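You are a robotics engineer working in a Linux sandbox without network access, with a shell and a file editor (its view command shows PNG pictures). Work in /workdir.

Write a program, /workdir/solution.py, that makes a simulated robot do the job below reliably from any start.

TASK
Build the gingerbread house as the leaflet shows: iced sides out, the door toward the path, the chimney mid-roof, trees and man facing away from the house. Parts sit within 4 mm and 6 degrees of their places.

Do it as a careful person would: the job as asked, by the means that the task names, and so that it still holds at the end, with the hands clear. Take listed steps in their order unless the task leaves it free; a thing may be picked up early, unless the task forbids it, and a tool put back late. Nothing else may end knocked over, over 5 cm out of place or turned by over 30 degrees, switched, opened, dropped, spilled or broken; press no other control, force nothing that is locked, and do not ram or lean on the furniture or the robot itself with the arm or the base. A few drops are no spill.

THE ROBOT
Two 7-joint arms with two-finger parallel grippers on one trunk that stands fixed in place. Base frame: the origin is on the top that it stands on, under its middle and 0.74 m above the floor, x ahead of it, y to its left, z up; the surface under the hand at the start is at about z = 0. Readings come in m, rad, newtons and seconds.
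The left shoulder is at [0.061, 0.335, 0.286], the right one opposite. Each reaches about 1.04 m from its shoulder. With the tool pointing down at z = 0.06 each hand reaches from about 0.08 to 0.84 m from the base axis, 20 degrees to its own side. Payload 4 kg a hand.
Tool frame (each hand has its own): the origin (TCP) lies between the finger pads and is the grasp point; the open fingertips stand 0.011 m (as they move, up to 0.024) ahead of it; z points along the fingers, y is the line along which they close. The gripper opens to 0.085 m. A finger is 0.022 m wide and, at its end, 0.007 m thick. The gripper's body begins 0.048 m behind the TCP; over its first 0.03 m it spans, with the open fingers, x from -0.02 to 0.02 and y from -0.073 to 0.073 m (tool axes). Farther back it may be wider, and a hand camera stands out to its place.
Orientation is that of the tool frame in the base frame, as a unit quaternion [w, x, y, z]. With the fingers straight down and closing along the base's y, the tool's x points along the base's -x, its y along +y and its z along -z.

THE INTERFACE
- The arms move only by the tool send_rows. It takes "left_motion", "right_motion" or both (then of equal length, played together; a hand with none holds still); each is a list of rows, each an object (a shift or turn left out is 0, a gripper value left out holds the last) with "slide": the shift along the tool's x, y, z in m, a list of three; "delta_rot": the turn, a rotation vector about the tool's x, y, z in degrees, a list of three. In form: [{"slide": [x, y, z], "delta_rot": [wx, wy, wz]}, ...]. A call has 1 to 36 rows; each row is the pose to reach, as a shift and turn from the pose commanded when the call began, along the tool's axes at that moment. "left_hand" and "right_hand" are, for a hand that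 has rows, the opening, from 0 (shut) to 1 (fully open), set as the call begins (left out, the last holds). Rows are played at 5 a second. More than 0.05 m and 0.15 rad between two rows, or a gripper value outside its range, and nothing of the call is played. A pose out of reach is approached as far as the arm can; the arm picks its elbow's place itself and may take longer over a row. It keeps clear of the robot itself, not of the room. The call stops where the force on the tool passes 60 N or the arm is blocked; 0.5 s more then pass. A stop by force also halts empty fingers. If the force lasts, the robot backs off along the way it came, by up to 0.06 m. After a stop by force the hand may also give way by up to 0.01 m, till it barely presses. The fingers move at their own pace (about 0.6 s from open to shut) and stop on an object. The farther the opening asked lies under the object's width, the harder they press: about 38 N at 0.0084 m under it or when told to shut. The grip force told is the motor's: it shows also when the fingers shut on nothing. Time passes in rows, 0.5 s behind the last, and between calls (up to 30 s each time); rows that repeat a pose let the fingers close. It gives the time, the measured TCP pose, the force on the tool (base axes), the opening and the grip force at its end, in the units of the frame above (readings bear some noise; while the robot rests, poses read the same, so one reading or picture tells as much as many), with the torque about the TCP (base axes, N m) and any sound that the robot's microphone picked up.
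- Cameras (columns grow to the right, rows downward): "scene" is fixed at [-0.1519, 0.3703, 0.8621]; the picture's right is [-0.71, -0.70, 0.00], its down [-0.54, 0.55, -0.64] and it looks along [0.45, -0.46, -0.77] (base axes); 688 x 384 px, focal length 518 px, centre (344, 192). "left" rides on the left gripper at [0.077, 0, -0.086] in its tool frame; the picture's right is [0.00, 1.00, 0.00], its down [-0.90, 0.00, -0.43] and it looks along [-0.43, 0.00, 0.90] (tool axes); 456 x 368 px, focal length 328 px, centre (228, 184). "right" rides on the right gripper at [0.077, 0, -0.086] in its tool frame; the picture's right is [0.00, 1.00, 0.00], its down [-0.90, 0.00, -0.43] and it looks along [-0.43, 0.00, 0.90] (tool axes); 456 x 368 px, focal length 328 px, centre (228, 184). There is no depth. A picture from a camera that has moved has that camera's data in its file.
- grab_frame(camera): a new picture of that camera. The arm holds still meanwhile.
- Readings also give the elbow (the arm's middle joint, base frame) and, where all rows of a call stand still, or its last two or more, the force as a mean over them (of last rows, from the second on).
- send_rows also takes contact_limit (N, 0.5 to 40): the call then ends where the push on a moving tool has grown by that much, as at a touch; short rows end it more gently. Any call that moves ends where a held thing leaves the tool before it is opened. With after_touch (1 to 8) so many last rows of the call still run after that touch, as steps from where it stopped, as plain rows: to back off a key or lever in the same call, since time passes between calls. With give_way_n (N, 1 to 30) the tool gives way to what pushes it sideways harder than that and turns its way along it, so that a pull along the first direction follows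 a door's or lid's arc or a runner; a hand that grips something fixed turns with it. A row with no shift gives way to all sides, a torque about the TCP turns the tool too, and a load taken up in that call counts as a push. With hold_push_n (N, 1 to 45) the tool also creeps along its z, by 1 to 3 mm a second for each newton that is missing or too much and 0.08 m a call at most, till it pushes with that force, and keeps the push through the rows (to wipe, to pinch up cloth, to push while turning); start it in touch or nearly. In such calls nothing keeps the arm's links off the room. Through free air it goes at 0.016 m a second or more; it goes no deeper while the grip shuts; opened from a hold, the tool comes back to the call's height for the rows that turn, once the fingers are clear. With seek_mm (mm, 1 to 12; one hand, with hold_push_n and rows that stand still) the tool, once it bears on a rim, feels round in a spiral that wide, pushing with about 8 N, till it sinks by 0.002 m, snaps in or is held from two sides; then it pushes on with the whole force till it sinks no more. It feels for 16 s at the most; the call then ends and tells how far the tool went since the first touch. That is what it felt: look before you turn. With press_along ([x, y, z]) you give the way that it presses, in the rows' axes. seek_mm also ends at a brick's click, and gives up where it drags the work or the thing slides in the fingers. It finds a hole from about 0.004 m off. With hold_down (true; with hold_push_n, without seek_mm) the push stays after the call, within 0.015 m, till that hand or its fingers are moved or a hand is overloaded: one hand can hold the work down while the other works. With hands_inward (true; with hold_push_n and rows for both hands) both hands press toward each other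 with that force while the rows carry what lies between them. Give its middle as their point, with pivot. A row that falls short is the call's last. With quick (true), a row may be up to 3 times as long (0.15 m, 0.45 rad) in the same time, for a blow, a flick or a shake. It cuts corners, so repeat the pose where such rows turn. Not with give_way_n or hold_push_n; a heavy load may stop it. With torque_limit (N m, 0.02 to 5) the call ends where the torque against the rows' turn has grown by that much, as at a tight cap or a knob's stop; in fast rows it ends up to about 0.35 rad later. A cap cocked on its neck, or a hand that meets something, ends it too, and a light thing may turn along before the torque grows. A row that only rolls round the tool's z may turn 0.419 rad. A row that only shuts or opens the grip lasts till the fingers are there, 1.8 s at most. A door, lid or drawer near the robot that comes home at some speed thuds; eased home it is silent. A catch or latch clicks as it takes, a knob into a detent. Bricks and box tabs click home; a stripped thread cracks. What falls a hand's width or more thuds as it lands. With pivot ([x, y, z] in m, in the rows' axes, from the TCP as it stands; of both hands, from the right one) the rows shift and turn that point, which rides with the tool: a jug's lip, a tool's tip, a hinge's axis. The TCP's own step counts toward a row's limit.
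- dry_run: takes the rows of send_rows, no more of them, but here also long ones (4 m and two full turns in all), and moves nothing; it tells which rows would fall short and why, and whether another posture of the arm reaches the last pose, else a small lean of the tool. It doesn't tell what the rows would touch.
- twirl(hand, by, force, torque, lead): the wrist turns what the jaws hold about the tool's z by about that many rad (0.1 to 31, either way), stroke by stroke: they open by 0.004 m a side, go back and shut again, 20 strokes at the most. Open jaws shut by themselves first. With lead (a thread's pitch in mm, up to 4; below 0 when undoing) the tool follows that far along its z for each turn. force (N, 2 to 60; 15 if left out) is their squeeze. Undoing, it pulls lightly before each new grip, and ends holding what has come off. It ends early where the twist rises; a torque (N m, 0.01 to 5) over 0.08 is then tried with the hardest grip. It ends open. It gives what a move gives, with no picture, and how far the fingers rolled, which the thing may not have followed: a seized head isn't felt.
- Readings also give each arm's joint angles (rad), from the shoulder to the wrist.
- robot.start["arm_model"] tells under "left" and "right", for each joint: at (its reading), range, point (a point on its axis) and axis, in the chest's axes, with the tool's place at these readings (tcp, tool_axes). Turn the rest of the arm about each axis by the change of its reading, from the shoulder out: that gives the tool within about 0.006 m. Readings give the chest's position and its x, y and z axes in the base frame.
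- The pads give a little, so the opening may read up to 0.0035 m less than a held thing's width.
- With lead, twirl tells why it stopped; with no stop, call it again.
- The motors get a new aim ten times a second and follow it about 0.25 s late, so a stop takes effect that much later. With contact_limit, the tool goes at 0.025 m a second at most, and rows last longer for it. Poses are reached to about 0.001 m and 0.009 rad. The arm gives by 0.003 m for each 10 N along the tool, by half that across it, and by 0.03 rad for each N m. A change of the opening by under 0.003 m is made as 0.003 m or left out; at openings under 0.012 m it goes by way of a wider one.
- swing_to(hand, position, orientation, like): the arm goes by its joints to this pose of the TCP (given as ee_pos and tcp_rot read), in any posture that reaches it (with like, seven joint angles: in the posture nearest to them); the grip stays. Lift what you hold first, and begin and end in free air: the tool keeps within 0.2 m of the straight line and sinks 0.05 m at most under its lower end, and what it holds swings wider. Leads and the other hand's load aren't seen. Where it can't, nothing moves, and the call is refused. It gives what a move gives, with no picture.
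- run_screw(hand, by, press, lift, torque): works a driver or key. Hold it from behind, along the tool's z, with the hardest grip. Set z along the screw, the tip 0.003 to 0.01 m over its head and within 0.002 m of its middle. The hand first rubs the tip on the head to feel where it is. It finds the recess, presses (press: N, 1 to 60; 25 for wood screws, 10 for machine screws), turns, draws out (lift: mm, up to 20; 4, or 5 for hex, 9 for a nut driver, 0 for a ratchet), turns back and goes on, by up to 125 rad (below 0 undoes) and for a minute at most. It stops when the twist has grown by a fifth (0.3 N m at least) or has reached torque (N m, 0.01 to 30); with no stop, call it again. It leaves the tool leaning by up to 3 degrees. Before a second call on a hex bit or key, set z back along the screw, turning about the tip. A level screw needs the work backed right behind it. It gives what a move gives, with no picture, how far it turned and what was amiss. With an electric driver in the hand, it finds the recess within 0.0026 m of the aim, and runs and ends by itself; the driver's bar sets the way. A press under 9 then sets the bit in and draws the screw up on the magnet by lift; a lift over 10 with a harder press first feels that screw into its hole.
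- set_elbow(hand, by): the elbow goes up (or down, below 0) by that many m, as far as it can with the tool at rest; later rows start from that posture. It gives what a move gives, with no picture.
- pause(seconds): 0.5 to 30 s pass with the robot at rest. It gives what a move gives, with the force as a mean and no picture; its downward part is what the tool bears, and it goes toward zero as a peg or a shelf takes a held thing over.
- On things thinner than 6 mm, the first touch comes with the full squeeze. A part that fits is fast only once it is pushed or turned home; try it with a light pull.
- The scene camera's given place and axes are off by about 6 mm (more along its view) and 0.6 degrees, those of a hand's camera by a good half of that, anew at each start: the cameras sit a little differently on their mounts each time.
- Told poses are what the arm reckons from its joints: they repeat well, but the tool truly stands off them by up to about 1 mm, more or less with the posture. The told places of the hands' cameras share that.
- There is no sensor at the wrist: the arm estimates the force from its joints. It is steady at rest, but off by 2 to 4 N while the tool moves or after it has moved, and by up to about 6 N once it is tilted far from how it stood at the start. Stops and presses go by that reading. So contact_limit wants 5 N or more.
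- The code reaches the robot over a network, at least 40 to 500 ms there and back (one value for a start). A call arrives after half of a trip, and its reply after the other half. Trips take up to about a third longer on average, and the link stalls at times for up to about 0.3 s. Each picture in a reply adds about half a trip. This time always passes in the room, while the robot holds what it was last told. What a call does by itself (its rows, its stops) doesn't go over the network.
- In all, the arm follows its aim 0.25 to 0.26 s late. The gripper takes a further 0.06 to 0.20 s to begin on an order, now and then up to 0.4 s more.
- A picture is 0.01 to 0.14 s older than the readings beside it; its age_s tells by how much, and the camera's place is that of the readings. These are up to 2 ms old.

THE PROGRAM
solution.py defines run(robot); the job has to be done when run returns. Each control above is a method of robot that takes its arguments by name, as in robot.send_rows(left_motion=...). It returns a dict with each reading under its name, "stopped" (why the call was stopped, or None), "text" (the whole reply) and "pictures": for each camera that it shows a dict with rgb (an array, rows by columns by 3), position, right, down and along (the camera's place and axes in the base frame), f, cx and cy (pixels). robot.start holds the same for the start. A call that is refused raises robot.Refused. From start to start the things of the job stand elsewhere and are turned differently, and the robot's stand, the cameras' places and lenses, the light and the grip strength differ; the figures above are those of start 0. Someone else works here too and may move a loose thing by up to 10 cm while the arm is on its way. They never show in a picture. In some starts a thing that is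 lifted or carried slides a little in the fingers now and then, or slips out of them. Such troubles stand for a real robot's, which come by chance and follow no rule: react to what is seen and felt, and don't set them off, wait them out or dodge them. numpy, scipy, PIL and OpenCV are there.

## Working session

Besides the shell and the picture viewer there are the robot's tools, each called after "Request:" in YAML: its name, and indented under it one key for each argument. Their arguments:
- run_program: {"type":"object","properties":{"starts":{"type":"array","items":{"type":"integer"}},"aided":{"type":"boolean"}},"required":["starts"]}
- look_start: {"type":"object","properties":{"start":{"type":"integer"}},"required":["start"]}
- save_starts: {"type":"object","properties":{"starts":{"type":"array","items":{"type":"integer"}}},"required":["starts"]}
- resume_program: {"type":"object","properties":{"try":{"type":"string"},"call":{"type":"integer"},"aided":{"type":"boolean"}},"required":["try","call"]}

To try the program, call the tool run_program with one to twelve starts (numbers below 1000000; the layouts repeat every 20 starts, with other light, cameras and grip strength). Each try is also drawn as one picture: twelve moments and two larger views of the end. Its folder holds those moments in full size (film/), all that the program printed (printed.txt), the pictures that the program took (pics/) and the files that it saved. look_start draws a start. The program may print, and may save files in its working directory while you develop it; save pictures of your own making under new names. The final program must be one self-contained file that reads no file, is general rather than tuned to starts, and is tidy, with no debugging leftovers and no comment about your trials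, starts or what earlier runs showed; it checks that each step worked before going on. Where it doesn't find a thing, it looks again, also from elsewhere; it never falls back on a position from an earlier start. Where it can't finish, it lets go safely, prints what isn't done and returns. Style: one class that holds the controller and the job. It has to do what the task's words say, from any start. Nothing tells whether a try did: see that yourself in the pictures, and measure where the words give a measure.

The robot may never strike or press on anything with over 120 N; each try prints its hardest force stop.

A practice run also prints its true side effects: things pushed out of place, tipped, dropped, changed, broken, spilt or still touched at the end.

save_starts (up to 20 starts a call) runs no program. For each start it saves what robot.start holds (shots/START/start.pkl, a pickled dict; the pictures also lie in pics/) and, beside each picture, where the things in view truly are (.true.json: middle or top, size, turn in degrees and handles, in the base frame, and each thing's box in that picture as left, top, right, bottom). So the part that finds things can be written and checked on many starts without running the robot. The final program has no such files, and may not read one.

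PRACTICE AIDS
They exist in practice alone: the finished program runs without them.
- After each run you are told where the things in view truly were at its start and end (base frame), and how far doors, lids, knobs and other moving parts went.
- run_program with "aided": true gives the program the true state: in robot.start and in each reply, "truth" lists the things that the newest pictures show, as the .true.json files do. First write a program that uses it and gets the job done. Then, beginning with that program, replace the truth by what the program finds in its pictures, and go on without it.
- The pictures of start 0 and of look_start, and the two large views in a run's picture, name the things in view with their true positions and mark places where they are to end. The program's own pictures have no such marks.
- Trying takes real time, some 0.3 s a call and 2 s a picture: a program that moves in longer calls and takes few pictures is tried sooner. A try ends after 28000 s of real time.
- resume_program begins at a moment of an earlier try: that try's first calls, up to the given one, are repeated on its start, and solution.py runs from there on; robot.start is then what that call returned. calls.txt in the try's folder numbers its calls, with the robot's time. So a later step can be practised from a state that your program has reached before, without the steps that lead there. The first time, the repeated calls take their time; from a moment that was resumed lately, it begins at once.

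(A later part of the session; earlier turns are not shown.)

```bash
cd /workdir && cat src/e_arms.py && sed -n 1,330p src/f_job.py
```

```text
# ---------------------------------------------------------------- arms and grasps

CAMERA = frame(np.array([[0, -0.9028, -0.4301], [1, 0, 0], [0, -0.4301, 0.9028]]), (76.8, 0, -86.1))
WRIST = 310.0


def true_rotation(columns):
    return Rotation.from_matrix(np.transpose(columns)).as_matrix()


def arm_of(start, name):
    model = start["arm_model"][name]
    chest = frame(true_rotation(start["chest axes"]), 1000 * np.array(start["chest position"]))
    axes = np.array(model["axis"]) @ chest[:3, :3].T
    return SimpleNamespace(at=np.array(model["at"]), limits=np.array(model["range"]), side=1 if name == "left" else -1,
                           points=moved(chest, 1000 * np.array(model["point"])), axes=axes / norm(axes, axis=1)[:, None],
                           tool=chest @ frame(true_rotation(model["tool_axes"]), 1000 * np.array(model["tcp"])))


def forward(arm, joints):
    """For rows of joint angles: the tool's poses, and each joint's point and axis."""
    poses, points, axes = np.tile(np.eye(4), (len(joints), 1, 1)), [], []
    for point, axis, angles in zip(arm.points, arm.axes, (joints - arm.at).T):
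        points.append(poses[:, :3, :3] @ point + poses[:, :3, 3])
        axes.append(poses[:, :3, :3] @ axis)
        step = np.tile(np.eye(4), (len(joints), 1, 1))
        step[:, :3, :3] = Rotation.from_rotvec(np.outer(angles, axis)).as_matrix()
        step[:, :3, 3] = point - step[:, :3, :3] @ point
        poses = poses @ step
    return poses @ arm.tool, np.stack(points, axis=1), np.stack(axes, axis=1)


def unmirrored(joints):
    """Of the two sets of joint angles that put the elbow in the same place, the one whose third is smaller."""
    if abs(joints[2]) < np.pi / 2:
        return joints
    return np.r_[joints[0] % (2 * np.pi) - np.pi, -joints[1], joints[2] % (2 * np.pi) - np.pi, joints[3:]]


def posture(arm, pose):
    """The strain of the easiest joint angles for that pose of the tool (infinite if out of reach), and those angles."""
    wrist = pose[:3, 3] - WRIST * pose[:3, 2] - arm.points[1]
    joints = np.array([(-arm.side * np.arctan2(wrist[1], wrist[0]), 0.5, swivel, 1.7, 0, 1, 0)
                       for swivel in np.linspace(-1.05, 1.05, 7)])
    tools, _, axes = forward(arm, joints)
    joints[:, 6] = np.arctan2((np.cross(tools[:, :3, 0], pose[:3, 0]) * axes[:, 6]).sum(axis=1), tools[:, :3, 0] @ pose[:3, 0])
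    free = [0, 1, 3, 4, 5, 6]
    for _ in range(30):
        tools, points, axes = forward(arm, joints)
        twist = Rotation.from_matrix(pose[:3, :3] @ tools[:, :3, :3].transpose(0, 2, 1)).as_rotvec()
        error = np.c_[pose[:3, 3] - tools[:, :3, 3], 300 * twist]
        if np.abs(error).max() < 0.2:
            break
        slopes = np.concatenate([np.cross(axes, tools[:, None, :3, 3] - points), 300 * axes], axis=2)[:, free]
        step = (slopes @ np.linalg.solve(slopes.transpose(0, 2, 1) @ slopes + 100 * np.eye(6), error[..., None]))[..., 0]
        joints[:, free] += step * np.minimum(1, 0.5 / (np.abs(step).max(axis=1, keepdims=True) + 1e-9))
    joints = (joints + np.pi) % (2 * np.pi) - np.pi
    spare = np.minimum(joints - arm.limits[:, 0], arm.limits[:, 1] - joints)
    strain = 0.3 * joints[:, 2] ** 2 + 0.1 * joints[:, 4] ** 2 + 20 * ((0.35 - spare).clip(0) ** 2).sum(axis=1)
    strain[(spare.min(axis=1) < 0.05) | (np.abs(error).max(axis=1) > 1)] = np.inf
    return strain.min(), joints[strain.argmin()]


def hand_gap(pose, opening, cloud):
    """How far the hand at that pose keeps from the points at least, up to 25 mm; below 0 where they are inside it."""
    shape, points = hand_shape(round(opening)), moved(inv(pose), cloud)
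    points = points[(points[:, 2] < 50) & (np.abs(points[:, 0] - 20) < 105) & (np.abs(points[:, 1]) < 100)]
    heights = shape.normals @ points.T - (shape.normals * shape.corners[shape.first[:-1]]).sum(axis=1)[:, None]
    return np.maximum.reduceat(heights, shape.solids).min(initial=25)


@lru_cache
def grasps_of(kind):
    """The ways to hold that kind of part, the surest first. A grasp's pose is the tool's in the part's frame."""
    shape, grasps = shape_of(kind), []
    x, y, z = np.eye(3)

    def add(tip, way, closing, width, cost, hold, spare=14):
        for side in (closing, -closing):
            pose = frame(np.c_[np.cross(side, way), side, way], tip - fingertip(width) * way)
            opening = min(width + spare, 85)
            if hold in ("knob", "edge") or hand_gap(pose, opening, shape.cloud) > 3:
                grasps.append(SimpleNamespace(pose=pose, width=width, opening=opening, cost=cost, hold=hold,
                                              shut=width - {"face": 1.3, "edge": 3.5}.get(hold, 2.8)))

    def pinch(closing, width, angles, sides, depths, cost, hold):
        """Grasps across the closing axis that come in from the top, turned by each angle about that axis."""
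        faces = shape.skin[np.abs(shape.skin_normals @ closing) > 0.99]
        for angle, side, depth in product(angles, sides, depths):
            way = turn(*angle * closing)[:3, :3] @ -z
            along, across = faces @ way, (faces - shape.middle * z) @ np.cross(closing, way) - side
            lane = np.abs(across) < 11
            if lane.sum() < 40:
                continue
            reach = along[lane].min() + depth
            covered = (lane & (along < reach) & (along > reach - 22)).sum() * 1.5 ** 2 / 2
            tip = way * reach + np.cross(closing, way) * (side + (shape.middle * z) @ np.cross(closing, way))
            if covered > 9 * min(depth, 22) and not (kind == "roof" and norm(tip - (0, 0, 34)) < 22):
                shallow = 0.6 * ((depths[0] - depth) / 12) ** 2
                add(tip, way, closing, width, cost + abs(angle) / 40 + abs(side) / 25 + shallow, hold)

    angles = sorted({*range(-150, 181, 30), -45, -15, 15, 45})
    if kind == "chimney":
        pinch(y, 23.8, angles, [0], (23, 16), 0, "body")
        pinch(x, 29.4, angles, [0], (23, 16), 0.5, "body")
        return sorted(grasps, key=lambda grasp: grasp.cost)
    if kind == "roof":
        for angle in range(0, 180, 30):
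            add(np.array([0, -4.5, 34]), y, turn(y=angle)[:3, :3] @ z, 18.6, np.sin(np.radians(angle)), "knob")
    pinch(y, 5.8, angles, [0] if kind in ("tree", "man") else (0, -15, 15, -30, 30), (40, 33, 26, 16),
          4 if kind == "roof" else 0, "face")
    rims = {"wall": [((at, 0, 31.2), z, 62.4) for at in (0, -21, 21, -44, 44)],
            "roof": [((at, 0, 36), z, 71.4) for at in (0, -21, 21, -46, 46)],
            "tree": [((0, 0, 12), x, 39.4), ((0, 0, 34), x, 31.2), ((0, 0, 32.6), z, 65.3)],
            "man": [((0, 0, 6), x, 28), ((0, 0, 36.6), x, 38.8), ((0, 0, 30), z, 60)]}
    for middle, closing, width in rims.get(kind, [((at, 0, 33.8), z, 67.6) for at in (-49, 49)]):
        for way, (depth, cost), spare in product((y, -y), ((7, 4), (1.5, 4.5), (-0.3, 6.5)), (14, 7)):
            add(middle + depth * way, way, closing, width, cost + abs(middle[0]) / 50 + (spare < 14), "edge", spare)
    return sorted(grasps, key=lambda grasp: grasp.cost)


def grasps_on(part):
    """The grasps of its kind and, if it lies askew, those by its edges with the hand upright as well."""
    grasps = list(grasps_of(part.kind))
    for grasp in grasps_of(part.kind):
        down = -(part.pose @ grasp.pose)[2, :3]
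        if grasp.hold == "edge" and 0.92 < down[2] < 0.997:
            tip, upright = shift(z=fingertip(grasp.width)), frame(Rotation.align_vectors(down, (0, 0, 1))[0].as_matrix())
            pose = grasp.pose @ tip @ upright @ shift(z=abs(down[1]) * grasp.width / 2) @ inv(tip)
            grasps.append(altered(grasp, pose=pose, cost=grasp.cost + 1))
    return sorted(grasps, key=lambda grasp: grasp.cost)
# ---------------------------------------------------------------- the job

SLOPE = turn(x=-50) @ shift(0, -3, -73.2)
# The leaflet's steps: the part, its pose on the cake board, how far it slides down into place and
# on how many of the first steps it rests.
STEPS = [("wall", SLOTS["wall"][0], 9, 0), ("wall", SLOTS["wall"][1], 9, 0),
         ("door gable", shift(y=-10), 63, 2), ("window gable", shift(y=70) @ turn(z=180), 63, 2),
         ("roof", shift(0, 30, 100) @ turn(z=90) @ SLOPE, 17, 4), ("roof", shift(0, 30, 100) @ turn(z=-90) @ SLOPE, 17, 4),
         ("chimney", shift(0, 30, 95.5), 12, 6),
         ("tree", SLOTS["tree"][0], 9, 0), ("tree", SLOTS["tree"][1], 9, 0), ("man", SLOTS["man"][0], 9, 0)]
FAMILIES = [("door gable", "window gable"), ("wall",), ("roof",), ("tree", "man"), ("chimney",)]
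BOARD_TOP, CAKE_TOP = 12.0, 22.0
HOVER = 70.0
HAND_OVER = 6.0
AKIN = (25, 25, 30, 10, 10, 10)
WIGGLES = [(0, 0), (0, 0), (1.3, 0), (-1.3, 0), (0, 1.2), (0, -1.2)]
TRIES, SETBACKS = 7, 16


class Setback(Exception):
    """A step did not go as planned."""


class HouseBuilder:
    def __init__(self, robot):
        self.robot = robot
        self.rng = np.random.default_rng(0)
        self.hands = [SimpleNamespace(name=name, arm=arm_of(robot.start, name), bias=np.zeros(3), mount=np.eye(4), tint=None,
                                      load=None, parked=False, park=shift(270, 500 * side, 300) @ turn(z=130 * side) @ DOWN)
                      for name, side in (("left", 1), ("right", -1))]
        self.steps = [SimpleNamespace(kind=kind, entry=entry, rests_on=rests_on, part=None, tries=0,
                                      poses=[pose, pose @ turn(z=180)] if kind == "chimney" else [pose])
                      for kind, pose, entry, rests_on in STEPS]
        self.parts = [SimpleNamespace(kind=step.kind, pose=None, last=None) for step in self.steps]
        self.cake = self.board = None
        self.doubts = []
        self.read(robot.start)

    # ------------------------------------------------------------ moving the hands

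    def read(self, reply):
        for hand in self.hands:
            rotation = Rotation.from_quat(np.roll(reply[f"{hand.name}_tcp_rot"], -1)).as_matrix()
            hand.pose = frame(rotation, 1000 * np.array(reply[f"{hand.name}_ee_pos"]) + hand.bias)
            hand.joints = np.array(reply[f"{hand.name}_joint angles"])
            hand.opening = 1000 * reply[f"{hand.name}_gripper_width"]
            hand.squeeze = reply[f"{hand.name}_gripper_force"]
            if hand.load:
                hand.load.part.pose = hand.pose @ hand.load.pose

    def other(self, hand):
        return self.hands[hand is self.hands[0]]

    def rows(self, hand, poses):
        steps = [offset(hand.pose, pose) for pose in poses]
        return {f"{hand.name}_motion": [{"slide": (step[:3] / 1000).tolist(), "delta_rot": step[3:].tolist()} for step in steps]}

    def play(self, hand, poses, **options):
        """Sends the tool through the poses. Tells whether it got to the last one without a touch."""
        hand.parked = False
        for first in range(0, len(poses), 20):
            some = poses[first:first + 20]
            reply = self.robot.send_rows(**self.rows(hand, some + some[-1:]), **options)
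            self.read(reply)
            stop = reply["stopped"] or ""
            if hand.load and "left the tool" in stop:
                raise self.dropped(hand)
            if stop and "contact_limit" in options:
                return False
            if stop or norm(offset(hand.pose, some[-1])) > 6:
                raise Setback(f"the {hand.name} hand did not get where it was sent")
        return True

    def in_reach(self, hand, poses):
        """Whether the robot itself expects to get through these poses."""
        some = poses[::-(len(poses) // 36 + 1)][::-1]
        return "fall short" not in self.robot.dry_run(**self.rows(hand, some))["text"]

    def move(self, hand, pose, length=15.0, **options):
        return self.play(hand, between(hand.pose, pose, length), **options)

    def set_fingers(self, hand, opening):
        self.read(self.robot.send_rows(**self.rows(hand, [hand.pose] * 3), **{f"{hand.name}_hand": opening / 85}))

    def route(self, hand, target):
        """Poses that lead to the target the way that the joints like, over whatever stands between."""
        strain, joints = posture(hand.arm, target)
        if np.isinf(strain):
            raise Setback(f"the {hand.name} hand cannot reach where it should go")
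        shares, now = np.linspace(0, 1, 25), unmirrored(hand.joints)
        path = forward(hand.arm, now + np.outer(shares, joints - now))[0]
        first, last = offset(path[0], hand.pose), offset(path[-1], target)
        path = np.array([pose @ nudge(first + share * (last - first)) for pose, share in zip(path, shares)])
        path[:, 2, 3] = np.linspace(hand.pose[2, 3], target[2, 3], len(path))
        lifts = self.lifts(self.bulk(hand), path)
        needed = maximum_filter(np.where(lifts > 0, path[:, 2, 3] + lifts, 0), 9)
        path[:, 2, 3] = uniform_filter(np.maximum(path[:, 2, 3], needed), 5, mode="nearest")
        length, angle = (25, 5) if hand.load else (38, 6.5)
        return paced([hand.pose, *path, target], length, angle)

    def raise_elbow(self, hand):
        """Brings the elbow back up where turning the tool has swung it out."""
        strain, joints = posture(hand.arm, hand.pose)
        wanted, now = forward(hand.arm, np.array([joints, hand.joints]))[1][:, 3, 2]
        if np.isfinite(strain) and wanted > now + 25:
            with suppress(self.robot.Refused):
                self.read(self.robot.set_elbow(hand=hand.name, by=float(wanted - now) / 1000))

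    def swing_to_park(self, hand):
        """Goes there by the joints, which puts the arm into its easiest posture."""
        orientation = np.roll(Rotation.from_matrix(hand.park[:3, :3]).as_quat(), 1)
        with suppress(self.robot.Refused):
            self.read(self.robot.swing_to(hand=hand.name, position=(hand.park[:3, 3] / 1000).tolist(),
                                          orientation=orientation.tolist(), like=posture(hand.arm, hand.park)[1].tolist()))

    def travel(self, hand, target):
        """Takes the hand there in stages. An empty hand that gets stuck on the way rises and swings to its park."""
        poses, empty = self.route(hand, target), not hand.load
        try:
            for first in range(0, len(poses), 20):
                self.play(hand, poses[first:first + 20])
                self.raise_elbow(hand)
        except Setback:
            self.raise_elbow(hand)
            if empty:
                self.move(hand, shift(z=max(260 - hand.pose[2, 3], 0)) @ hand.pose)
                self.swing_to_park(hand)
            raise

    def park(self, hand):
        if not hand.parked:
            self.travel(hand, hand.park)
            if abs(hand.joints[2]) > 0.3:
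                self.swing_to_park(hand)
            hand.parked = True

    # ------------------------------------------------------------ the room for the hands

    def ground(self, points, inset=0.0):
        """The height of the table or board under the points, if each board were that much smaller all round."""
        heights = np.zeros(points.shape[:-1])
        for pose, half in ((self.board, (149, 329)), (self.cake, (99.5, 99.5))):
            if pose is not None:
                heights[(np.abs(moved(inv(pose), points)[..., :2]) + inset < half).all(axis=-1)] = pose[2, 3]
        return heights

    def floor(self, points):
        """The ground, with a slope behind the parts board that keeps the hands off the leaflet."""
        if self.board is None:
            return self.ground(points)
        return np.maximum(self.ground(points), ((moved(inv(self.board), points)[..., 0] - 158) / 0.45).clip(0, 270))

    def things(self, without=()):
        """Kind and pose of the boards and of the parts whose places are known."""
        parts = [(part.kind, part.pose) for part in self.parts if all(part is not skipped for skipped in without)]
        boards = [("table", self.board), ("board", self.board), ("cake", self.cake)]
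        return [(kind, pose) for kind, pose in boards + parts if pose is not None]

    def obstacles(self, without=()):
        cloud = np.concatenate([np.zeros((0, 3))] + [moved(pose, shape_of(kind).cloud) for kind, pose in self.things(without)])
        return cloud[cloud[:, 2] > self.ground(cloud) + 2]

    def squared(self, kind, pose):
        """The nearest pose in which such a part rests squarely on the ground."""
        shape, up = shape_of(kind), pose[2, :3]
        tilt = Rotation.align_vectors(up, up * (np.abs(up) == np.abs(up).max()))[0]
        pose = pose @ shift(*shape.middle) @ frame(tilt.as_matrix()) @ shift(*-shape.middle)
        corners = moved(pose, shape.corners)
        return shift(z=(self.ground(corners) - corners[:, 2]).max()) @ pose

    def bulk(self, hand):
        """Points all over the hand and its load, in the tool frame."""
        points = hand_shape(round(hand.opening)).cloud
        return np.r_[points, moved(hand.load.pose, shape_of(hand.load.part.kind).cloud[::3])] if hand.load else points

    def lifts(self, points, poses, margin=30, without=()):
        """How much higher each pose has to be for these points to keep that margin from everything."""
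        corner, cell = np.array([-200, -800]), 5
        grid = np.mgrid[corner[0]:1000:cell, corner[1]:800:cell, 0:1].squeeze(3).transpose(1, 2, 0).astype(float)
        heights = self.floor(grid).clip(115 if margin and any(part.pose is None for part in self.parts) else 0)

        def cells(cloud):
            index = ((cloud[..., :2] - corner) / cell).round().astype(int).clip(0, np.array(heights.shape) - 1)
            return index[..., 0], index[..., 1]

        cloud = self.obstacles([*without, *(hand.load.part for hand in self.hands if hand.load)])
        np.maximum.at(heights, cells(cloud), cloud[:, 2])
        heights = cv2.dilate(heights, cv2.getStructuringElement(cv2.MORPH_ELLIPSE, (margin // 3 + 1,) * 2))
        clouds = np.array([moved(pose, points) for pose in poses])
        return (heights[cells(clouds)] + margin - clouds[..., 2]).max(axis=1)

    # ------------------------------------------------------------ looking

    def look(self, hand):
        picture = self.robot.grab_frame(camera=hand.name)["pictures"][hand.name]
        told = frame(true_rotation([picture[axis] for axis in ("right", "down", "along")]),
                     1000 * np.array(picture["position"]))
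        tool = told @ inv(CAMERA)
        hand.bias, hand.pose = hand.bias + tool[:3, 3] - hand.pose[:3, 3], tool
        white = white_of(picture["rgb"])
        rgb = (picture["rgb"] / (white if hand.tint is None else hand.tint * white.mean())).astype(np.float32)
        return SimpleNamespace(pose=told @ hand.mount, tool=tool, focal=picture["f"], rgb=rgb, shares=colour_shares(rgb),
                               centre=np.array([picture["cx"], picture["cy"]]) - 0.5, tint=white / white.mean(),
                               hands=[(hand_shape(round(each.opening)), each.pose) for each in self.hands])

    def look_at(self, hand, point, distance, yaw, tilt=0.0):
        """A picture of the point from that far, or farther where things stand in the way; None if out of reach."""
        poses = [shift(*point) @ turn(z=yaw) @ turn(y=tilt) @ DOWN @ frame(CAMERA[:3, :3]) @ shift(z=-distance - more)
                 @ inv(CAMERA) for more in range(0, 120, 20)]
        for pose, lift in zip(poses, self.lifts(self.bulk(hand), poses)):
            if lift <= 0 and np.isfinite(posture(hand.arm, pose)[0]):
                self.travel(hand, pose)
                return self.look(hand)
        return None

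    def looks(self, hand, aims):
        """Pictures with the open hand; the aims' yaws count toward the hand's own side."""
        self.park(self.other(hand))
        if hand.opening < 80:
            self.set_fingers(hand, 85)
        views = [self.look_at(hand, point, distance, yaw * hand.arm.side, tilt) for point, distance, yaw, tilt in aims]
        return [view for view in views if view]

    def ring(self, hand):
        """Pictures of the cake board from three sides."""
        return self.looks(hand, [(self.cake[:3, 3] + (0, aside * hand.arm.side, 0), distance, yaw, 10)
                                 for aside, distance, yaw in ((-20, 300, 90), (50, 250, 180), (50, 250, 0))])

    def backdrops(self, views, things):
        """For each picture, a drawing of the hands and of these things."""
        drawings = []
        for view in views:
            drawings.append(blank(view.rgb.shape[:2]))
            for shape, pose in view.hands + [(shape_of(kind), pose) for kind, pose in things]:
                draw(drawings[-1], view, shape, pose)
        return drawings

    def evidence(self, views, things):
        backdrops = self.backdrops(views, things)
        return views, backdrops, [score_planes(view, backdrop) for view, backdrop in zip(views, backdrops)]

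    # ------------------------------------------------------------ knowing where things are

    def find_board(self, views, kind, colour, top, things):
        """The fit of the cake board or parts board, wherever it lies."""
        evidence = self.evidence(views, things)
        grid = np.mgrid[40:600:5, -450:450:5, 0:1].reshape(3, -1).T + (0, 0, top + 2)
        spots = likely_spots(*evidence, grid, colour)
        bottom = top + shape_of(kind).corners[:, 2].min()
        guesses = seek(*evidence, kind, colour, spots, lambda points: np.full(points.shape[:-1], bottom), self.rng)
        found = best_fit(*evidence, kind, guesses) if guesses else None
        return levelled(found.pose, top) if found and found.support > 0.38 else None

    def find_cake(self, hand):
        for y, yaw in ((0, 90), (180, 90), (-180, 90), (0, 10), (0, 170)):
            views = self.looks(hand, [((320, y * hand.arm.side, 20), 380, yaw, 0)])
            pose = self.find_board(views, "cake", PINK, CAKE_TOP, []) if views else None
            if pose is not None:
                return self.put_cake(pose)
        raise Setback("the cake board is not to be seen")

    def put_cake(self, pose):
        """Notes where the cake board lies, and with it all that stands on it."""
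        for step in self.steps:
            if step.part:
                step.part.pose = pose @ inv(self.cake) @ step.part.pose
        self.cake = pose

    def calibrate(self, hand, views):
        """Finds how the camera truly sits on its mount from its pictures of the cake board. Tells whether they show it."""
        backdrops, fits = self.backdrops(views, [(step.kind, step.part.pose) for step in self.steps if step.part]), []
        mount_spread = np.array((4, 4, 4, 0.5, 0.5, 0.5)) * (1 if hand.tint is None else 0.05)
        for x, y, carried in product((0, -6, 6), (0, -6, 6), (1, 0)):
            guess = shift(*views[0].pose[:2, :2] @ (x, y) * carried) @ self.cake
            fits.append(fit(views, backdrops, shape_of("cake"), guess, (8, 8, 0.3, 0.05, 0.05, 3), (12, 8, 5, 3, 2),
                            (x, y, 0, 0, 0, 0), mount_spread))
            if fits[-1].support > 0.76:
                break
        found = max(fits, key=lambda found: found.support)
        if found.support < 0.55:
            return False
        self.put_cake(levelled(found.pose, CAKE_TOP))
        if hand.tint is None:
            hand.mount, hand.tint = found.mount, np.median([view.tint for view in views], axis=0)
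            for view in views:
                view.pose = view.pose @ found.mount
        return True

    def circle_cake(self, hand):
        """Pictures from around the cake board, which is looked for if it isn't where it was."""
        for attempt in range(3):
            if attempt or self.cake is None:
                self.find_cake(hand)
            views = self.ring(hand)
            if views and self.calibrate(hand, views):
                return views
        raise Setback("the cake board is not to be made out")

    def track_cake(self, views, step):
        """Measures the cake board anew, together with the parts that the step rests on."""
        under = self.steps[:step.rests_on]
        shape = make_shape(shape_of("cake").faces
                           + [face for each in under for face in placed(each.poses[0], shape_of(each.kind).faces)])
        things = [thing for thing in self.things([each.part for each in under]) if thing[0] != "cake"]
        backdrops = self.backdrops(views, things)
        found = max((fit(views, backdrops, shape, self.cake, (3, 3, 0.5, 0.1, 0.1, 2), reaches)
                     for reaches in ((4, 3, 2), (10, 6, 4, 2))), key=lambda found: found.support)
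        if found.support < 0.55:
            raise Setback("the cake board or the house is not as it was")
        self.put_cake(levelled(found.pose, CAKE_TOP))

    def refit(self, part, views, spread):
        planes = [score_planes(view) for view in views]
        return rated_fit(views, self.backdrops(views, self.things([part])), planes, part.kind, part.pose, spread)

    def miss(self, step, pose):
        """How far a part at that pose is from the step's place; up to 1 counts as there."""
        middle = shift(*shape_of(step.kind).middle)
        errors = [offset(self.cake @ goal @ middle, pose @ middle) for goal in step.poses]
        return min(max(norm(error[:3]) / 3.3, norm(error[3:]) / 5) for error in errors)

    def tick_off(self):
        for step in self.steps:
            step.part = next((part for part in self.parts if part.kind == step.kind and part.pose is not None
                              and self.miss(step, part.pose) <= 1), None)

    def covered(self, step):
        """Whether a part stands in its place on top of this step's."""
        return any(later.part and any(step is each for each in self.steps[:later.rests_on]) for later in self.steps)
```

```bash
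cd /workdir && sed -n 330,820p src/f_job.py
```

```text
    def confirm_parts(self, views):
        """Measures the known parts anew, from the top of the house down, and forgets those that are gone."""
        standing = [step.part for step in self.steps[::-1] if step.part]
        for part in standing + [part for part in self.parts if all(part is not each for each in standing)]:
            if part.pose is None or any(step.part is part and self.covered(step) for step in self.steps):
                continue
            found = self.refit(part, views, (4, 4, 4, 4, 4, 4))
            if found.length > 12:
                part.last, part.pose = part.pose, found.pose if found.sure else None
                self.tick_off()

    def unexplained(self, evidence):
        """Points in the room at which the pictures show gingerbread that no known part explains."""
        grid = np.mgrid[20:600:5, -450:450:5, 3:165:6].reshape(3, -1).T.astype(float)
        return likely_spots(*evidence, grid[grid[:, 2] > self.floor(grid)], BROWN)

    def usual_places(self, part):
        """Where the part was last seen, the racks, and in or beside its places on the cake board."""
        racks = [self.board @ shift(x, y) @ turn(z=yaw) for x, y, _, _ in RACKS for yaw in (-90, 90)]
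        goals = [self.cake @ shift(y=y) @ step.poses[0] for step in self.steps if step.kind == part.kind and not step.part
                 for y in range(-48, 49, 8)]
        return np.array(racks + goals + ([] if part.last is None else [part.last]))

    def search_parts(self, views):
        """Looks for the missing parts in their usual places, then in whatever gingerbread is left unexplained."""
        in_vain = {family: [] for family in FAMILIES}
        for attempt, family, part in product(range(4), FAMILIES, self.parts):
            if part.pose is not None or part.kind not in family:
                continue
            evidence = self.evidence(views, self.things())
            if attempt:
                spots = self.unexplained(evidence)
                for middle in in_vain[family]:
                    spots = spots[norm(spots - middle, axis=1) > 25]
                guesses = seek(*evidence, part.kind, BROWN, spots, partial(self.ground, inset=5), self.rng)
            else:
                guesses = self.usual_places(part)
                gains = agreement(*evidence, shape_of(part.kind), guesses)[0]
                guesses = [guesses[i] for i in np.argsort(-gains)[:2] if gains[i] > 0]
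            if not guesses:
                continue
            missing = {each.kind: each for each in self.parts if each.pose is None and each.kind in family}
            best = max((best_fit(*evidence, kind, guesses) for kind in missing), key=lambda found: (found.sure, found.merit))
            if best.sure:
                missing[best.kind].kind, part.kind, part.pose = part.kind, best.kind, best.pose
            elif attempt > 1:
                in_vain[family].append(moved(guesses[0], shape_of(part.kind).middle))

    def tell_apart(self, views, parts):
        """With all the others drawn in, settles which way round each part is, and which of its family."""
        for family in FAMILIES:
            members = [part for part in parts if part.kind in family and part.pose is not None]
            fits = []
            for part in members:
                evidence = self.evidence(views, self.things([part]))
                fits.append({kind: best_fit(*evidence, kind, [part.pose]) for kind in family})
            best = max(permutations(part.kind for part in members),
                       key=lambda kinds: sum(found[kind].merit for found, kind in zip(fits, kinds)))
            for part, found, kind in zip(members, fits, best):
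                part.kind, part.pose = kind, found[kind].pose if found[kind].sure else None

    def take_stock(self, views):
        self.confirm_parts(views)
        missing = [part for part in self.parts if part.pose is None]
        self.search_parts(views)
        self.tell_apart(views, missing)
        self.tick_off()
        for part in self.parts:
            if part.pose is not None and abs(part.pose[2, 2]) < 0.1:
                resting, middle = self.squared(part.kind, part.pose), shift(*shape_of(part.kind).middle)
                if norm(offset(part.pose @ middle, resting @ middle)) < 5:
                    part.pose = resting
        return all(part.pose is not None for part in self.parts)

    def survey(self):
        """Finds the boards and all parts; while one is missing, from more places."""
        views = []
        hands = sorted(self.hands, key=lambda hand: hand.parked)
        for hand in hands:
            y = hand.arm.side
            views += self.circle_cake(hand)
            views += self.looks(hand, [((320, 220 * y, 20), 380, 25, 0), ((320, 200 * y, 20), 380, 90, 0),
                                       ((370, 270 * y, 20), 380, 150, 0)])
        for attempt in range(3):
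            if self.board is None:
                self.board = self.find_board(views, "board", SLATE, BOARD_TOP, self.things())
        if self.board is None:
            raise Setback("the parts board is not to be seen")
        if self.board[0, 0] < 0:
            self.board = self.board @ turn(z=180)
        for hand in hands[::-1]:
            if self.take_stock(views):
                return
            y = hand.arm.side
            views += self.looks(hand, [((200, 300 * y, 10), 300, 100, 0), ((160, 60 * y, 10), 300, 170, 0),
                                       ((470, 60 * y, 10), 320, 10, 0), ((470, 330 * y, 10), 320, 30, 0),
                                       (self.cake[:3, 3], 280, 270, 0)])
        self.take_stock(views)

    # ------------------------------------------------------------ choosing hand and grasp

    def effort(self, hand, grasp, tool, cloud, least_gap=1.5):
        """What it costs to have the tool there with that grasp: infinite without room or reach."""
        corners = moved(tool, hand_shape(round(grasp.width)).corners)
        if tool[2, 2] > -0.4 or (corners[:, 2] - self.floor(corners)).min() < 0.5:
            return np.inf
        passing = (tool, tool @ shift(z=-25), tool @ shift(z=-HOVER), shift(z=20) @ tool)
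        gap = min(hand_gap(tool, grasp.width, cloud), *(hand_gap(pose, grasp.opening, cloud) for pose in passing))
        if gap < least_gap:
            return np.inf
        strain = max(posture(hand.arm, pose)[0] for pose in (tool, shift(z=40) @ tool @ shift(z=-HOVER)))
        from_other_arm = norm((moved(tool, (0, 0, -WRIST)) - self.other(hand).arm.points[1])[:2])
        return strain + max(6 - gap, 0) ** 2 / 10 + max(200 - from_other_arm, 0) ** 2 / 900

    def doubt(self, hand, tool):
        """What speaks against gripping there: that it was tried before, or is out of reach."""
        return sum(weight for who, pose, weight in self.doubts if who is hand and norm(offset(pose, tool) / AKIN) < 1)

    def best_goal(self, hand, grasp, step, cloud, least_gap=1.5):
        """The cost and the pose of the easiest way round to set the part in."""
        return min(((self.effort(hand, grasp, self.cake @ goal @ grasp.pose, cloud, least_gap), goal) for goal in step.poses),
                   key=lambda option: option[0])

    def best_way(self, step, part):
        """The hand and grasp that bring this part to its place, if need be by way of the other hand."""
        cloud, picks = self.obstacles([part]), []
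        best = SimpleNamespace(cost=np.inf, step=step, part=part, push=None)
        for grasp, hand in product(grasps_on(part), self.hands):
            if grasp.cost > best.cost:
                break
            tool = part.pose @ grasp.pose
            cost = grasp.cost + self.effort(hand, grasp, tool, cloud) + self.doubt(hand, tool)
            cost += 0.1 * hand.parked + 0.5 * (part.pose[1, 3] * hand.arm.side < 0)
            if cost < best.cost:
                picks.append((cost, hand, grasp))
                cost += self.best_goal(hand, grasp, step, cloud)[0]
            if cost < best.cost:
                best = altered(best, cost=cost, hand=hand, grasp=grasp, two_hands=False)
        for cost, hand, grasp in sorted(picks, key=lambda pick: pick[0])[:8]:
            if cost + HAND_OVER < best.cost:
                cost += HAND_OVER + self.meeting(hand, grasp, grasp.pose, part, step)[0]
                if cost < best.cost:
                    best = altered(best, cost=cost, hand=hand, grasp=grasp, two_hands=True)
        return best

    def pushes(self, part):
        """Hand, grasp and shift of the straight pushes with shut fingers that the part has room for, the shortest first."""
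        shape, cloud, pose = shape_of(part.kind), self.obstacles([part]), part.pose
        points, core = moved(pose, shape.cloud), KDTree(shape.skin - 2.5 * shape.skin_normals)
        for length, angle in product((15, 30, 45, 60), range(0, 360, 30)):
            axes = shift(*moved(pose, shape.middle)[:2]) @ turn(z=heading(pose) + angle)
            shifts = [shift(*axes[:3, 0] * done) for done in range(0, length + 1, 5)]
            lifts = self.lifts(core.data[::5], [each @ pose for each in shifts], 0, [part])
            overlaps = [(core.query(moved(inv(each @ pose), cloud), distance_upper_bound=2)[0] < 2).sum() for each in shifts]
            off_board = self.ground(axes[:3, 3]) and not self.ground(moved(axes, (length, 0, 0)), 10)
            if lifts.max() > max(lifts[0], 0) + 4 or max(overlaps) > overlaps[0] + 3 or off_board:
                continue
            along, across, up = moved(inv(axes), points).T
            edge = along[np.abs(across) < 9].min()
            tip = axes @ shift(edge - 17, 0, up[(np.abs(across) < 9) & (along < edge + 4)].min() + 2)
            options = []
            for hand, spin in product(self.hands, range(0, 360, 90)):
                tool = tip @ turn(z=spin) @ DOWN @ shift(z=-fingertip(0))
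                fist = SimpleNamespace(pose=inv(pose) @ tool, width=0, opening=0)
                if hand_gap(tool, 0, points) > 1:
                    cost = max(self.effort(hand, fist, each @ tool, cloud) for each in shifts[::3])
                    options.append((cost + self.doubt(hand, tool), hand, fist, shifts[-1]))
            cost, *push = min(options, key=lambda option: option[0], default=[np.inf])
            if cost < 20:
                yield push

    def way_to_free(self, step, part):
        """A push after which a part that cannot be gripped now can be."""
        pose = part.pose
        for hand, fist, push in self.pushes(part):
            part.pose = push @ pose
            way, part.pose = self.best_way(step, part), pose
            if np.isfinite(way.cost):
                return altered(way, hand=hand, grasp=fist, push=push)
        return None

    def plan(self, step):
        """The best way to do the step that leaves a good way to do its twin, or None. Strays go first."""
        parts = self.free_parts(step)
        twins = [each for each in self.steps if each.kind == step.kind and each is not step and not each.part]
        ways = [self.best_way(step, part) for part in parts]
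        for way in ways:
            way.cost += sum(min(self.best_way(twin, part).cost, 40) for twin in twins for part in parts if part is not way.part)
        best = min(ways, key=lambda way: way.cost - 50 * self.strays(way.part))
        return best if np.isfinite(best.cost) else next(filter(None, (self.way_to_free(step, part) for part in parts)), None)

    def free_parts(self, step):
        return [part for part in self.parts if part.kind == step.kind and part.pose is not None
                and all(each.part is not part for each in self.steps)]

    def strays(self, part):
        """Whether the part lies over the cake board, where it is in the way."""
        return bool((np.abs(moved(inv(self.cake) @ part.pose, shape_of(part.kind).corners)[:, :2]).max(axis=1) < 95).any())

    def meeting(self, giver, first, held, part, step):
        """Cost, grasp and the part's pose for handing it over; held is the giver's tool in the part's frame."""
        taker, cloud = self.other(giver), self.obstacles([part])
        fingers = np.concatenate([moved(held @ shift(z=-back), hand_shape(round(first.opening)).edge_points)
                                  for back in (0, 15)])
        best = (np.inf, None, None)
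        for grasp in grasps_of(step.kind):
            if grasp.cost + 2 > best[0]:
                break
            gap = min(hand_gap(grasp.pose @ shift(z=-back), grasp.opening, fingers) for back in (0, 25))
            cost = grasp.cost + max(12 - gap, 0) / 3 + self.best_goal(taker, grasp, step, cloud)[0] if gap > 4 else np.inf
            if not cost + 2 < best[0]:
                continue
            across = unit(grasp.pose[:3, 2] - held[:3, 2]) * giver.arm.side
            up = -grasp.pose[:3, 2] - held[:3, 2] + 0.1 * held[:3, 0]
            up = unit(up - across * (up @ across))
            upright = frame(np.array([np.cross(across, up), across, up])) @ shift(*-shape_of(step.kind).middle)
            points = np.r_[moved(held, hand_shape(85).cloud), moved(grasp.pose, hand_shape(85).cloud), shape_of(step.kind).corners]
            pitches = range(0, 360, 45) if grasp.pose[:3, 2] @ held[:3, 2] < -0.9 else (-25, 0, 25)
            poses = [shift(x, y, 100) @ turn(y=pitch) @ upright for x, y, pitch in product((290, 370), (-150, 150), pitches)]
            for pose, lift in zip(poses, self.lifts(points, poses)):
                pose = shift(z=lift + 1) @ pose
                strain = sum(max(posture(hand.arm, pose @ tool @ shift(z=-back))[0] for back in (0, 120))
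                             for hand, tool in ((giver, held), (taker, grasp.pose)))
                if cost + strain + pose[2, 3] / 100 < best[0]:
                    best = (cost + strain + pose[2, 3] / 100, grasp, pose)
        return best

    # ------------------------------------------------------------ handling parts

    def dropped(self, hand):
        load, hand.load = hand.load, None
        load.part.last, load.part.pose = load.source, None
        return Setback(f"the {load.part.kind} slipped out of the {hand.name} hand")

    def withdraw(self, hand, distance=HOVER):
        """Opens the fingers and draws them back along themselves."""
        hand.load = None
        self.set_fingers(hand, hand.grasp.opening)
        clear = hand.pose @ shift(z=-30)
        self.play(hand, between(hand.pose, clear, 8) + between(clear, hand.pose @ shift(z=-distance), 20))

    def close_up(self, hand, part):
        """Measures a part from close by; where the picture allows it, as resting squarely on the ground."""
        views, before = [self.look(hand)], part.pose
        found = self.refit(part, views, (3, 3, 2, 2, 2, 3))
        if not found.sure:
            raise Setback(f"the {part.kind} is not where it was")
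        part.pose = self.squared(part.kind, found.pose)
        upright = np.abs(part.pose[2, :3]) > 0.5
        resting = self.refit(part, views, np.r_[np.where(upright, 0.4, 3), np.where(upright, 3, 0.2)])
        at_rest = (norm(offset(found.pose, resting.pose)) < 8 and resting.support > found.support - 0.04
                   and norm((before - resting.pose)[2, :3]) < 0.055)
        part.pose = resting.pose if at_rest else found.pose

    def approach(self, hand, part, grasp, distance=HOVER):
        """Opens the fingers for the grasp, starting from shut, and brings them that far before the part."""
        hand.grasp = grasp
        self.set_fingers(hand, 0)
        self.set_fingers(hand, grasp.opening)
        self.travel(hand, part.pose @ grasp.pose @ shift(z=-distance))

    def shove(self, hand, part, push):
        """From the hand's place above: sets the shut fingers down 8 mm from the part and pushes it along."""
        way = unit(push[:3, 3])
        if self.move(hand, part.pose @ hand.grasp.pose, 5, contact_limit=7):
            self.move(hand, shift(*8 * way) @ push @ hand.pose, 3, contact_limit=6)
            self.move(hand, shift(*-4 * way) @ hand.pose)
        self.withdraw(hand)
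        part.last, part.pose = push @ part.pose, None

    def grip(self, hand, part):
        """From the hand's place before the part: looks at it once more, closes in and grips it lightly."""
        grasp = hand.grasp
        for _ in range(3):
            self.close_up(hand, part)
            source, tool = part.pose, part.pose @ grasp.pose
            if norm(offset(hand.pose, tool @ shift(z=-HOVER))) < 5:
                break
            self.move(hand, tool @ shift(z=-HOVER))
        near = tool @ shift(z=10 - HOVER)
        self.play(hand, between(hand.pose, near, 5) + between(near, tool, 5), contact_limit=7)
        for tighter in (0, 0.9, 1.8, 2.7) if norm(offset(hand.pose, tool)[:3]) < 4 else ():
            self.set_fingers(hand, grasp.shut - tighter)
            if hand.squeeze > (4.3 if grasp.hold == "edge" else 2):
                hold = nudge(offset(hand.pose, tool) * (1, 0, 1, 0, 1, 0)) @ inv(grasp.pose)
                hand.load = SimpleNamespace(part=part, source=source, first=hold, pose=hold, rim=None)
                if grasp.hold == "face":
                    hand.load.rim = note_rim(*self.behind_load(hand, self.look(hand)), hold)
                return
            self.set_fingers(hand, grasp.opening)
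        self.withdraw(hand)
        raise Setback(f"the {hand.name} hand got no hold on the {part.kind}")

    def behind_load(self, hand, view):
        return view, self.backdrops([view], self.things([hand.load.part]))[0], hand.load.part.kind

    def measure_load(self, hand, view, pressed=False):
        """Finds how the part sits in the fingers."""
        load, grasp, seen = hand.load, hand.grasp, self.behind_load(hand, view)
        squeeze = (min(hand.opening / grasp.width, 1) - 1.01, 0.25 / grasp.width)
        if load.rim:
            slips = (find_slip(*seen, load.rim, pressed), load.rim.slip)
            found, as_before = (fit_held(*seen, slipped(slip[None]) @ load.first, (0.1, 0.5, 0.1, 0.7, 0.1, 0.7), squeeze)
                                for slip in slips)
            if found.support < min(as_before.support, 0.6):
                found = as_before
            else:
                load.rim.slip = slips[0]
        else:
            found = fit_held(*seen, [load.first], (1, 0.7, 1, 1.5, 1.5, 1.5), squeeze)
            if found.support < 0.7:
                spread = (3, 1, 3, 1.5, 1.5, 1.5) if grasp.hold == "body" else (4, 1, 4, 6, 6, 6)
                shifted = fit_held(*seen, [load.first, *likely_holds(*seen, grasp)], spread, squeeze)
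                if shifted.support > found.support + 0.1:
                    found, load.first = shifted, inv(view.tool) @ shifted.pose
        if found.support < 0.4:
            raise Setback(f"the {load.part.kind} sits badly in the hand") if hand.squeeze > 1 else self.dropped(hand)
        load.pose, load.part.pose = inv(view.tool) @ found.pose, found.pose

    def pick(self, hand, part):
        self.grip(hand, part)
        self.move(hand, shift(z=20) @ hand.pose, 6)
        self.move(hand, shift(z=max(self.lifts(self.bulk(hand), [hand.pose])[0], 10)) @ hand.pose, 25)
        self.measure_load(hand, self.look(hand))

    def hand_over(self, giver, step):
        taker, part = self.other(giver), giver.load.part
        cost, grasp, pose = self.meeting(giver, giver.grasp, inv(giver.load.pose), part, step)
        if np.isinf(cost):
            raise Setback(f"the {part.kind} cannot be handed over")
        self.travel(giver, pose @ inv(giver.load.pose))
        self.measure_load(giver, self.look(giver))
        self.approach(taker, part, grasp, 120)
        self.move(taker, part.pose @ grasp.pose @ shift(z=-HOVER))
        self.grip(taker, part)
        self.withdraw(giver, 120)
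        self.park(giver)
        self.measure_load(taker, self.look(taker))

    def place_for(self, hand, step):
        """The load's pose on the cake board, given how it now sits in the fingers."""
        grasp = altered(hand.grasp, pose=inv(hand.load.pose))
        cost, pose = self.best_goal(hand, grasp, step, self.obstacles([hand.load.part]), 0)
        if np.isinf(cost):
            raise Setback(f"the {step.kind} has moved in the fingers so that it cannot be set in")
        return pose @ shift(z=1.3 if step.kind == "roof" else 0)

    def tool_over(self, hand, place, height):
        return shift(z=height) @ self.cake @ place @ inv(hand.load.pose)

    def line_up(self, hand, step, place):
        """Brings the load close over its place, measuring both anew on the way down."""
        for height, allowed in ((step.entry + 40, 4), (step.entry + 6, 1.5)):
            for _ in range(3):
                if norm(offset(hand.pose, self.tool_over(hand, place, height))) > 2:
                    self.move(hand, self.tool_over(hand, place, height), 10)
                view = self.look(hand)
                self.measure_load(hand, view)
                self.track_cake([view], step)
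                goal, pose = self.cake @ place, hand.load.part.pose
                if norm(np.r_[(goal - pose)[:2, 3], offset(pose, goal)[3:]]) < allowed:
                    break
                self.place_for(hand, step)

    def seat(self, hand, step, place):
        """Lowers the load till it is home; where it catches, again a little to the side. Tells whether it is home."""
        load, height, tilt, aside = hand.load, step.entry + 3, 0.0, np.zeros(2)
        for wiggle, allowed in zip(WIGGLES, np.linspace(0.75, 1.4, len(WIGGLES))):
            aside = aside + (1.2 * np.sign(tilt), 0) if abs(tilt) > 1.5 else np.array(wiggle)
            depth = 4 + load.rim.slip[1].clip(0, 4) if load.rim and step.kind != "roof" else 1.5
            top, near, home = (self.tool_over(hand, place @ shift(*aside), z) for z in (height, min(height, 9), -depth))
            self.move(hand, top, 3)
            self.play(hand, between(top, near, 3) + between(near, home, 1.5), contact_limit=6)
            self.measure_load(hand, self.look(hand), pressed=True)
            if self.miss(step, load.part.pose) < allowed:
                return True
            height = (load.part.pose - self.cake @ place)[2, 3] + 3
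            tilt = offset(self.cake @ place, load.part.pose)[4]
        self.move(hand, shift(z=max(step.entry + 15 - height, 5)) @ hand.pose, 5)
        return False

    def set_in(self, hand, step):
        """Lines the load up over its place, lowers it till it is seated and lets go."""
        place = self.place_for(hand, step)
        self.travel(hand, self.tool_over(hand, place, step.entry + 40))
        for _ in range(2):
            self.line_up(hand, step, place)
            if self.seat(hand, step, place):
                return self.withdraw(hand)
        raise Setback(f"the {step.kind} does not go into its place")

    def check(self, hand, part, step):
        """Measures a part that was just set in, from where the hand is and from its side."""
        views = [self.look(hand)]
        middle = moved(part.pose, shape_of(part.kind).middle)
        outward = -part.pose[:3, 1]
        yaw = np.degrees(np.arctan2(-outward[1], -outward[0]))
        side = self.look_at(hand, middle, 200, yaw) or self.look_at(hand, middle, 200, yaw + 180)
        views += [side] if side else []
        self.track_cake(views, step)
        found = self.refit(part, views, (3, 3, 3, 3, 3, 3))
        part.pose = found.pose
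        if not found.sure or self.miss(step, part.pose) > 1:
            raise Setback(f"the {part.kind} is not in its place")
        self.tick_off()

    def carry_out(self, way):
        hand, part, step = way.hand, way.part, way.step
        step.tries += 1
        self.doubts.append((hand, part.pose @ way.grasp.pose, 1))
        self.approach(hand, part, way.grasp)
        if way.push is not None:
            self.shove(hand, part, way.push)
            raise Setback(f"the {part.kind} had to be pushed to where it can be gripped")
        self.pick(hand, part)
        if way.two_hands:
            self.hand_over(hand, step)
            hand = self.other(hand)
        self.set_in(hand, step)
        self.check(hand, part, step)

    def put_back(self, hand):
        """Lowers the load where it was taken till it touches, and lets go."""
        self.park(self.other(hand))
        tool = hand.load.source @ inv(hand.load.pose)
        self.travel(hand, shift(z=max(self.lifts(self.bulk(hand), [tool])[0], 0)) @ tool)
        points = moved(hand.pose, self.bulk(hand))
        self.move(hand, shift(z=(self.ground(points) - points[:, 2]).max() - 2) @ hand.pose, 3, contact_limit=6)
        self.withdraw(hand)

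    # ------------------------------------------------------------ the whole job

    def due(self, step):
        return (not step.part and step.tries < TRIES and self.free_parts(step) and not self.covered(step)
                and all(each.part for each in self.steps[:step.rests_on]))

    def next_way(self):
        """The way to do the first step that can be done now, with the hand that isn't needed parked."""
        for step in filter(self.due, self.steps):
            while way := self.plan(step):
                hand, tool = way.hand, way.part.pose @ way.grasp.pose
                self.park(self.other(hand))
                poses = self.route(hand, tool @ shift(z=-HOVER)) + [tool, shift(z=40) @ tool]
                if self.doubt(hand, tool) >= 20 or self.in_reach(hand, poses):
                    return way
                self.doubts.append((hand, tool, 20))
        return None

    def build(self):
        known = inspected = False
        setbacks = 0
        while setbacks < SETBACKS:
            try:
                for hand in self.hands:
                    if hand.load:
                        self.put_back(hand)
                if not known:
                    self.survey()
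                way = self.next_way()
                if way:
                    inspected = False
                    self.carry_out(way)
                    known = all(step.part for step in takewhile(lambda step: step is not way.step, self.steps))
                elif inspected:
                    break
                else:
                    inspected = True
                    self.confirm_parts(self.circle_cake(min(self.hands, key=lambda hand: hand.parked)))
                    known = all(step.part for step in self.steps)
            except (Setback, self.robot.Refused) as reason:
                print(f"Looking again: {reason}.")
                setbacks, known = setbacks + 1, False
        self.finish()

    def finish(self):
        for hand in self.hands:
            try:
                if hand.load:
                    self.put_back(hand)
                self.park(hand)
            except (Setback, self.robot.Refused) as reason:
                print(f"The {hand.name} hand stays where it is: {reason}.")
        undone = [step.kind for step in self.steps if not step.part]
        print(f"Not in place: {', '.join(undone)}." if undone else "The gingerbread house is built.")


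def run(robot):
    HouseBuilder(robot).build()
```

```bash
cd /workdir && cat dev/rp.py && cat dev/ex18.py | head -150 && ls runs 2>/dev/null | tail -50; ls; cat build.sh; cat lg
```

```text
from dev.lib import *
from PIL import Image
import json
class Run:
    def __init__(s,name):
        s.d=f'/workdir/runs/{name}'; s.L=pickle.load(open(s.d+'/looks.pkl','rb'))
        s.files=sorted([f for f in glob.glob(s.d+'/pics/*.png') if not f.split('/')[-1].startswith('000_')],key=lambda f:int(f.split('/')[-1].split('_')[0]))
        assert len(s.files)==len(s.L),(len(s.files),len(s.L))
        s.mount={};s.tint={}
        for l in s.L:
            if l['tint'] is not None: s.mount[l['cam']]=l['mount']; s.tint[l['cam']]=l['tint']
    def view(s,i,mount=None):
        l=s.L[i]; raw=np.array(Image.open(s.files[i]).convert('RGB')); w=white_of(raw); c=l['cam']
        rgb=(raw/(s.tint[c]*w.mean())).astype(np.float32)
        return SimpleNamespace(pose=l['tool']@CAMERA@(s.mount[c] if mount is None else mount),tool=l['tool'],focal=327.9,rgb=rgb,shares=colour_shares(rgb),centre=np.array([227.5,183.5]),tint=w/w.mean(),raw=raw,
            hands=[(hand_shape(round(o)),P) for o,P in l['hands']],opening=l['hands'][c=='right'][0],cam=c)
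    def builder(s,i=None):
        start=pickle.load(open('/workdir/shots/0/start.pkl','rb')); b=HouseBuilder(SimpleNamespace(start=start))
        if i is not None:
            for k,P in s.L[i]['things']:
                if k=='table': continue
                if k in BOARDS: setattr(b,k,P)
                else: next(p for p in b.parts if p.kind==k and p.pose is None).pose=P
            if b.cake is not None: b.tick_off()
        return b
    def truth(s,idx): return truths([dict(truth=s.L[i]['truth']) for i in idx])
def six(P): return None if P is None else offset(np.eye(4),P)
def bgr(v): return v.raw[...,::-1].copy()

SETBACKS = 16
016_start38
016_start42
017_start0
018_start40
018_start41
018_start43
018_start44
018_start47
018_start55
018_start58
018_start62
019_start100
019_start101
019_start103
019_start105
019_start106
019_start107
020_start101
021_start101
022_start105
023_start106
024_start107
025_start200
025_start201
025_start202
025_start203
025_start204
025_start205
025_start206
025_start207
025_start208
025_start209
026_start204
027_start204
028_start200
028_start204
028_start209
029_start204
029_start209
030_start210
030_start211
030_start212
030_start213
030_start214
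030_start215
030_start216
030_start217
030_start218
030_start219
fake
__pycache__
build.sh
dev
e1.py
e2.py
e3.py
e4.py
e5.py
e6.py
e7.py
lg
pics
py
runs
shots
solution.py
src
start0
t1.py
t2.py
t3.py
t4.py
view
#!/bin/sh
# build.sh [dev [extra]]
cd /workdir
python - "$@" <<'P'
import glob,sys
s='\n\n'.join(open(f).read().rstrip('\n')+'\n' for f in sorted(glob.glob('src/*.py')))
if len(sys.argv)>1: s+=open('dev/wrap.py').read()+''.join(open(f).read() for f in sys.argv[2:])
open('solution.py','w').write(s)
P
python -m py_compile solution.py
#!/bin/sh
# lg run pattern [context]
sed -e 's/ cpu[0-9]*//' -e 's/  */ /g' -e 's/\[ /[/g' -e 's/ \]/]/g' -e 's/stopped in row \([0-9]*\) (\([a-z]*\) hand): the force on the tool changed[^[]*/touch row \1 /' runs/$1/log.txt | grep -E ${3:+-B$3} "$2" | cut -c1-${W:-170}
```

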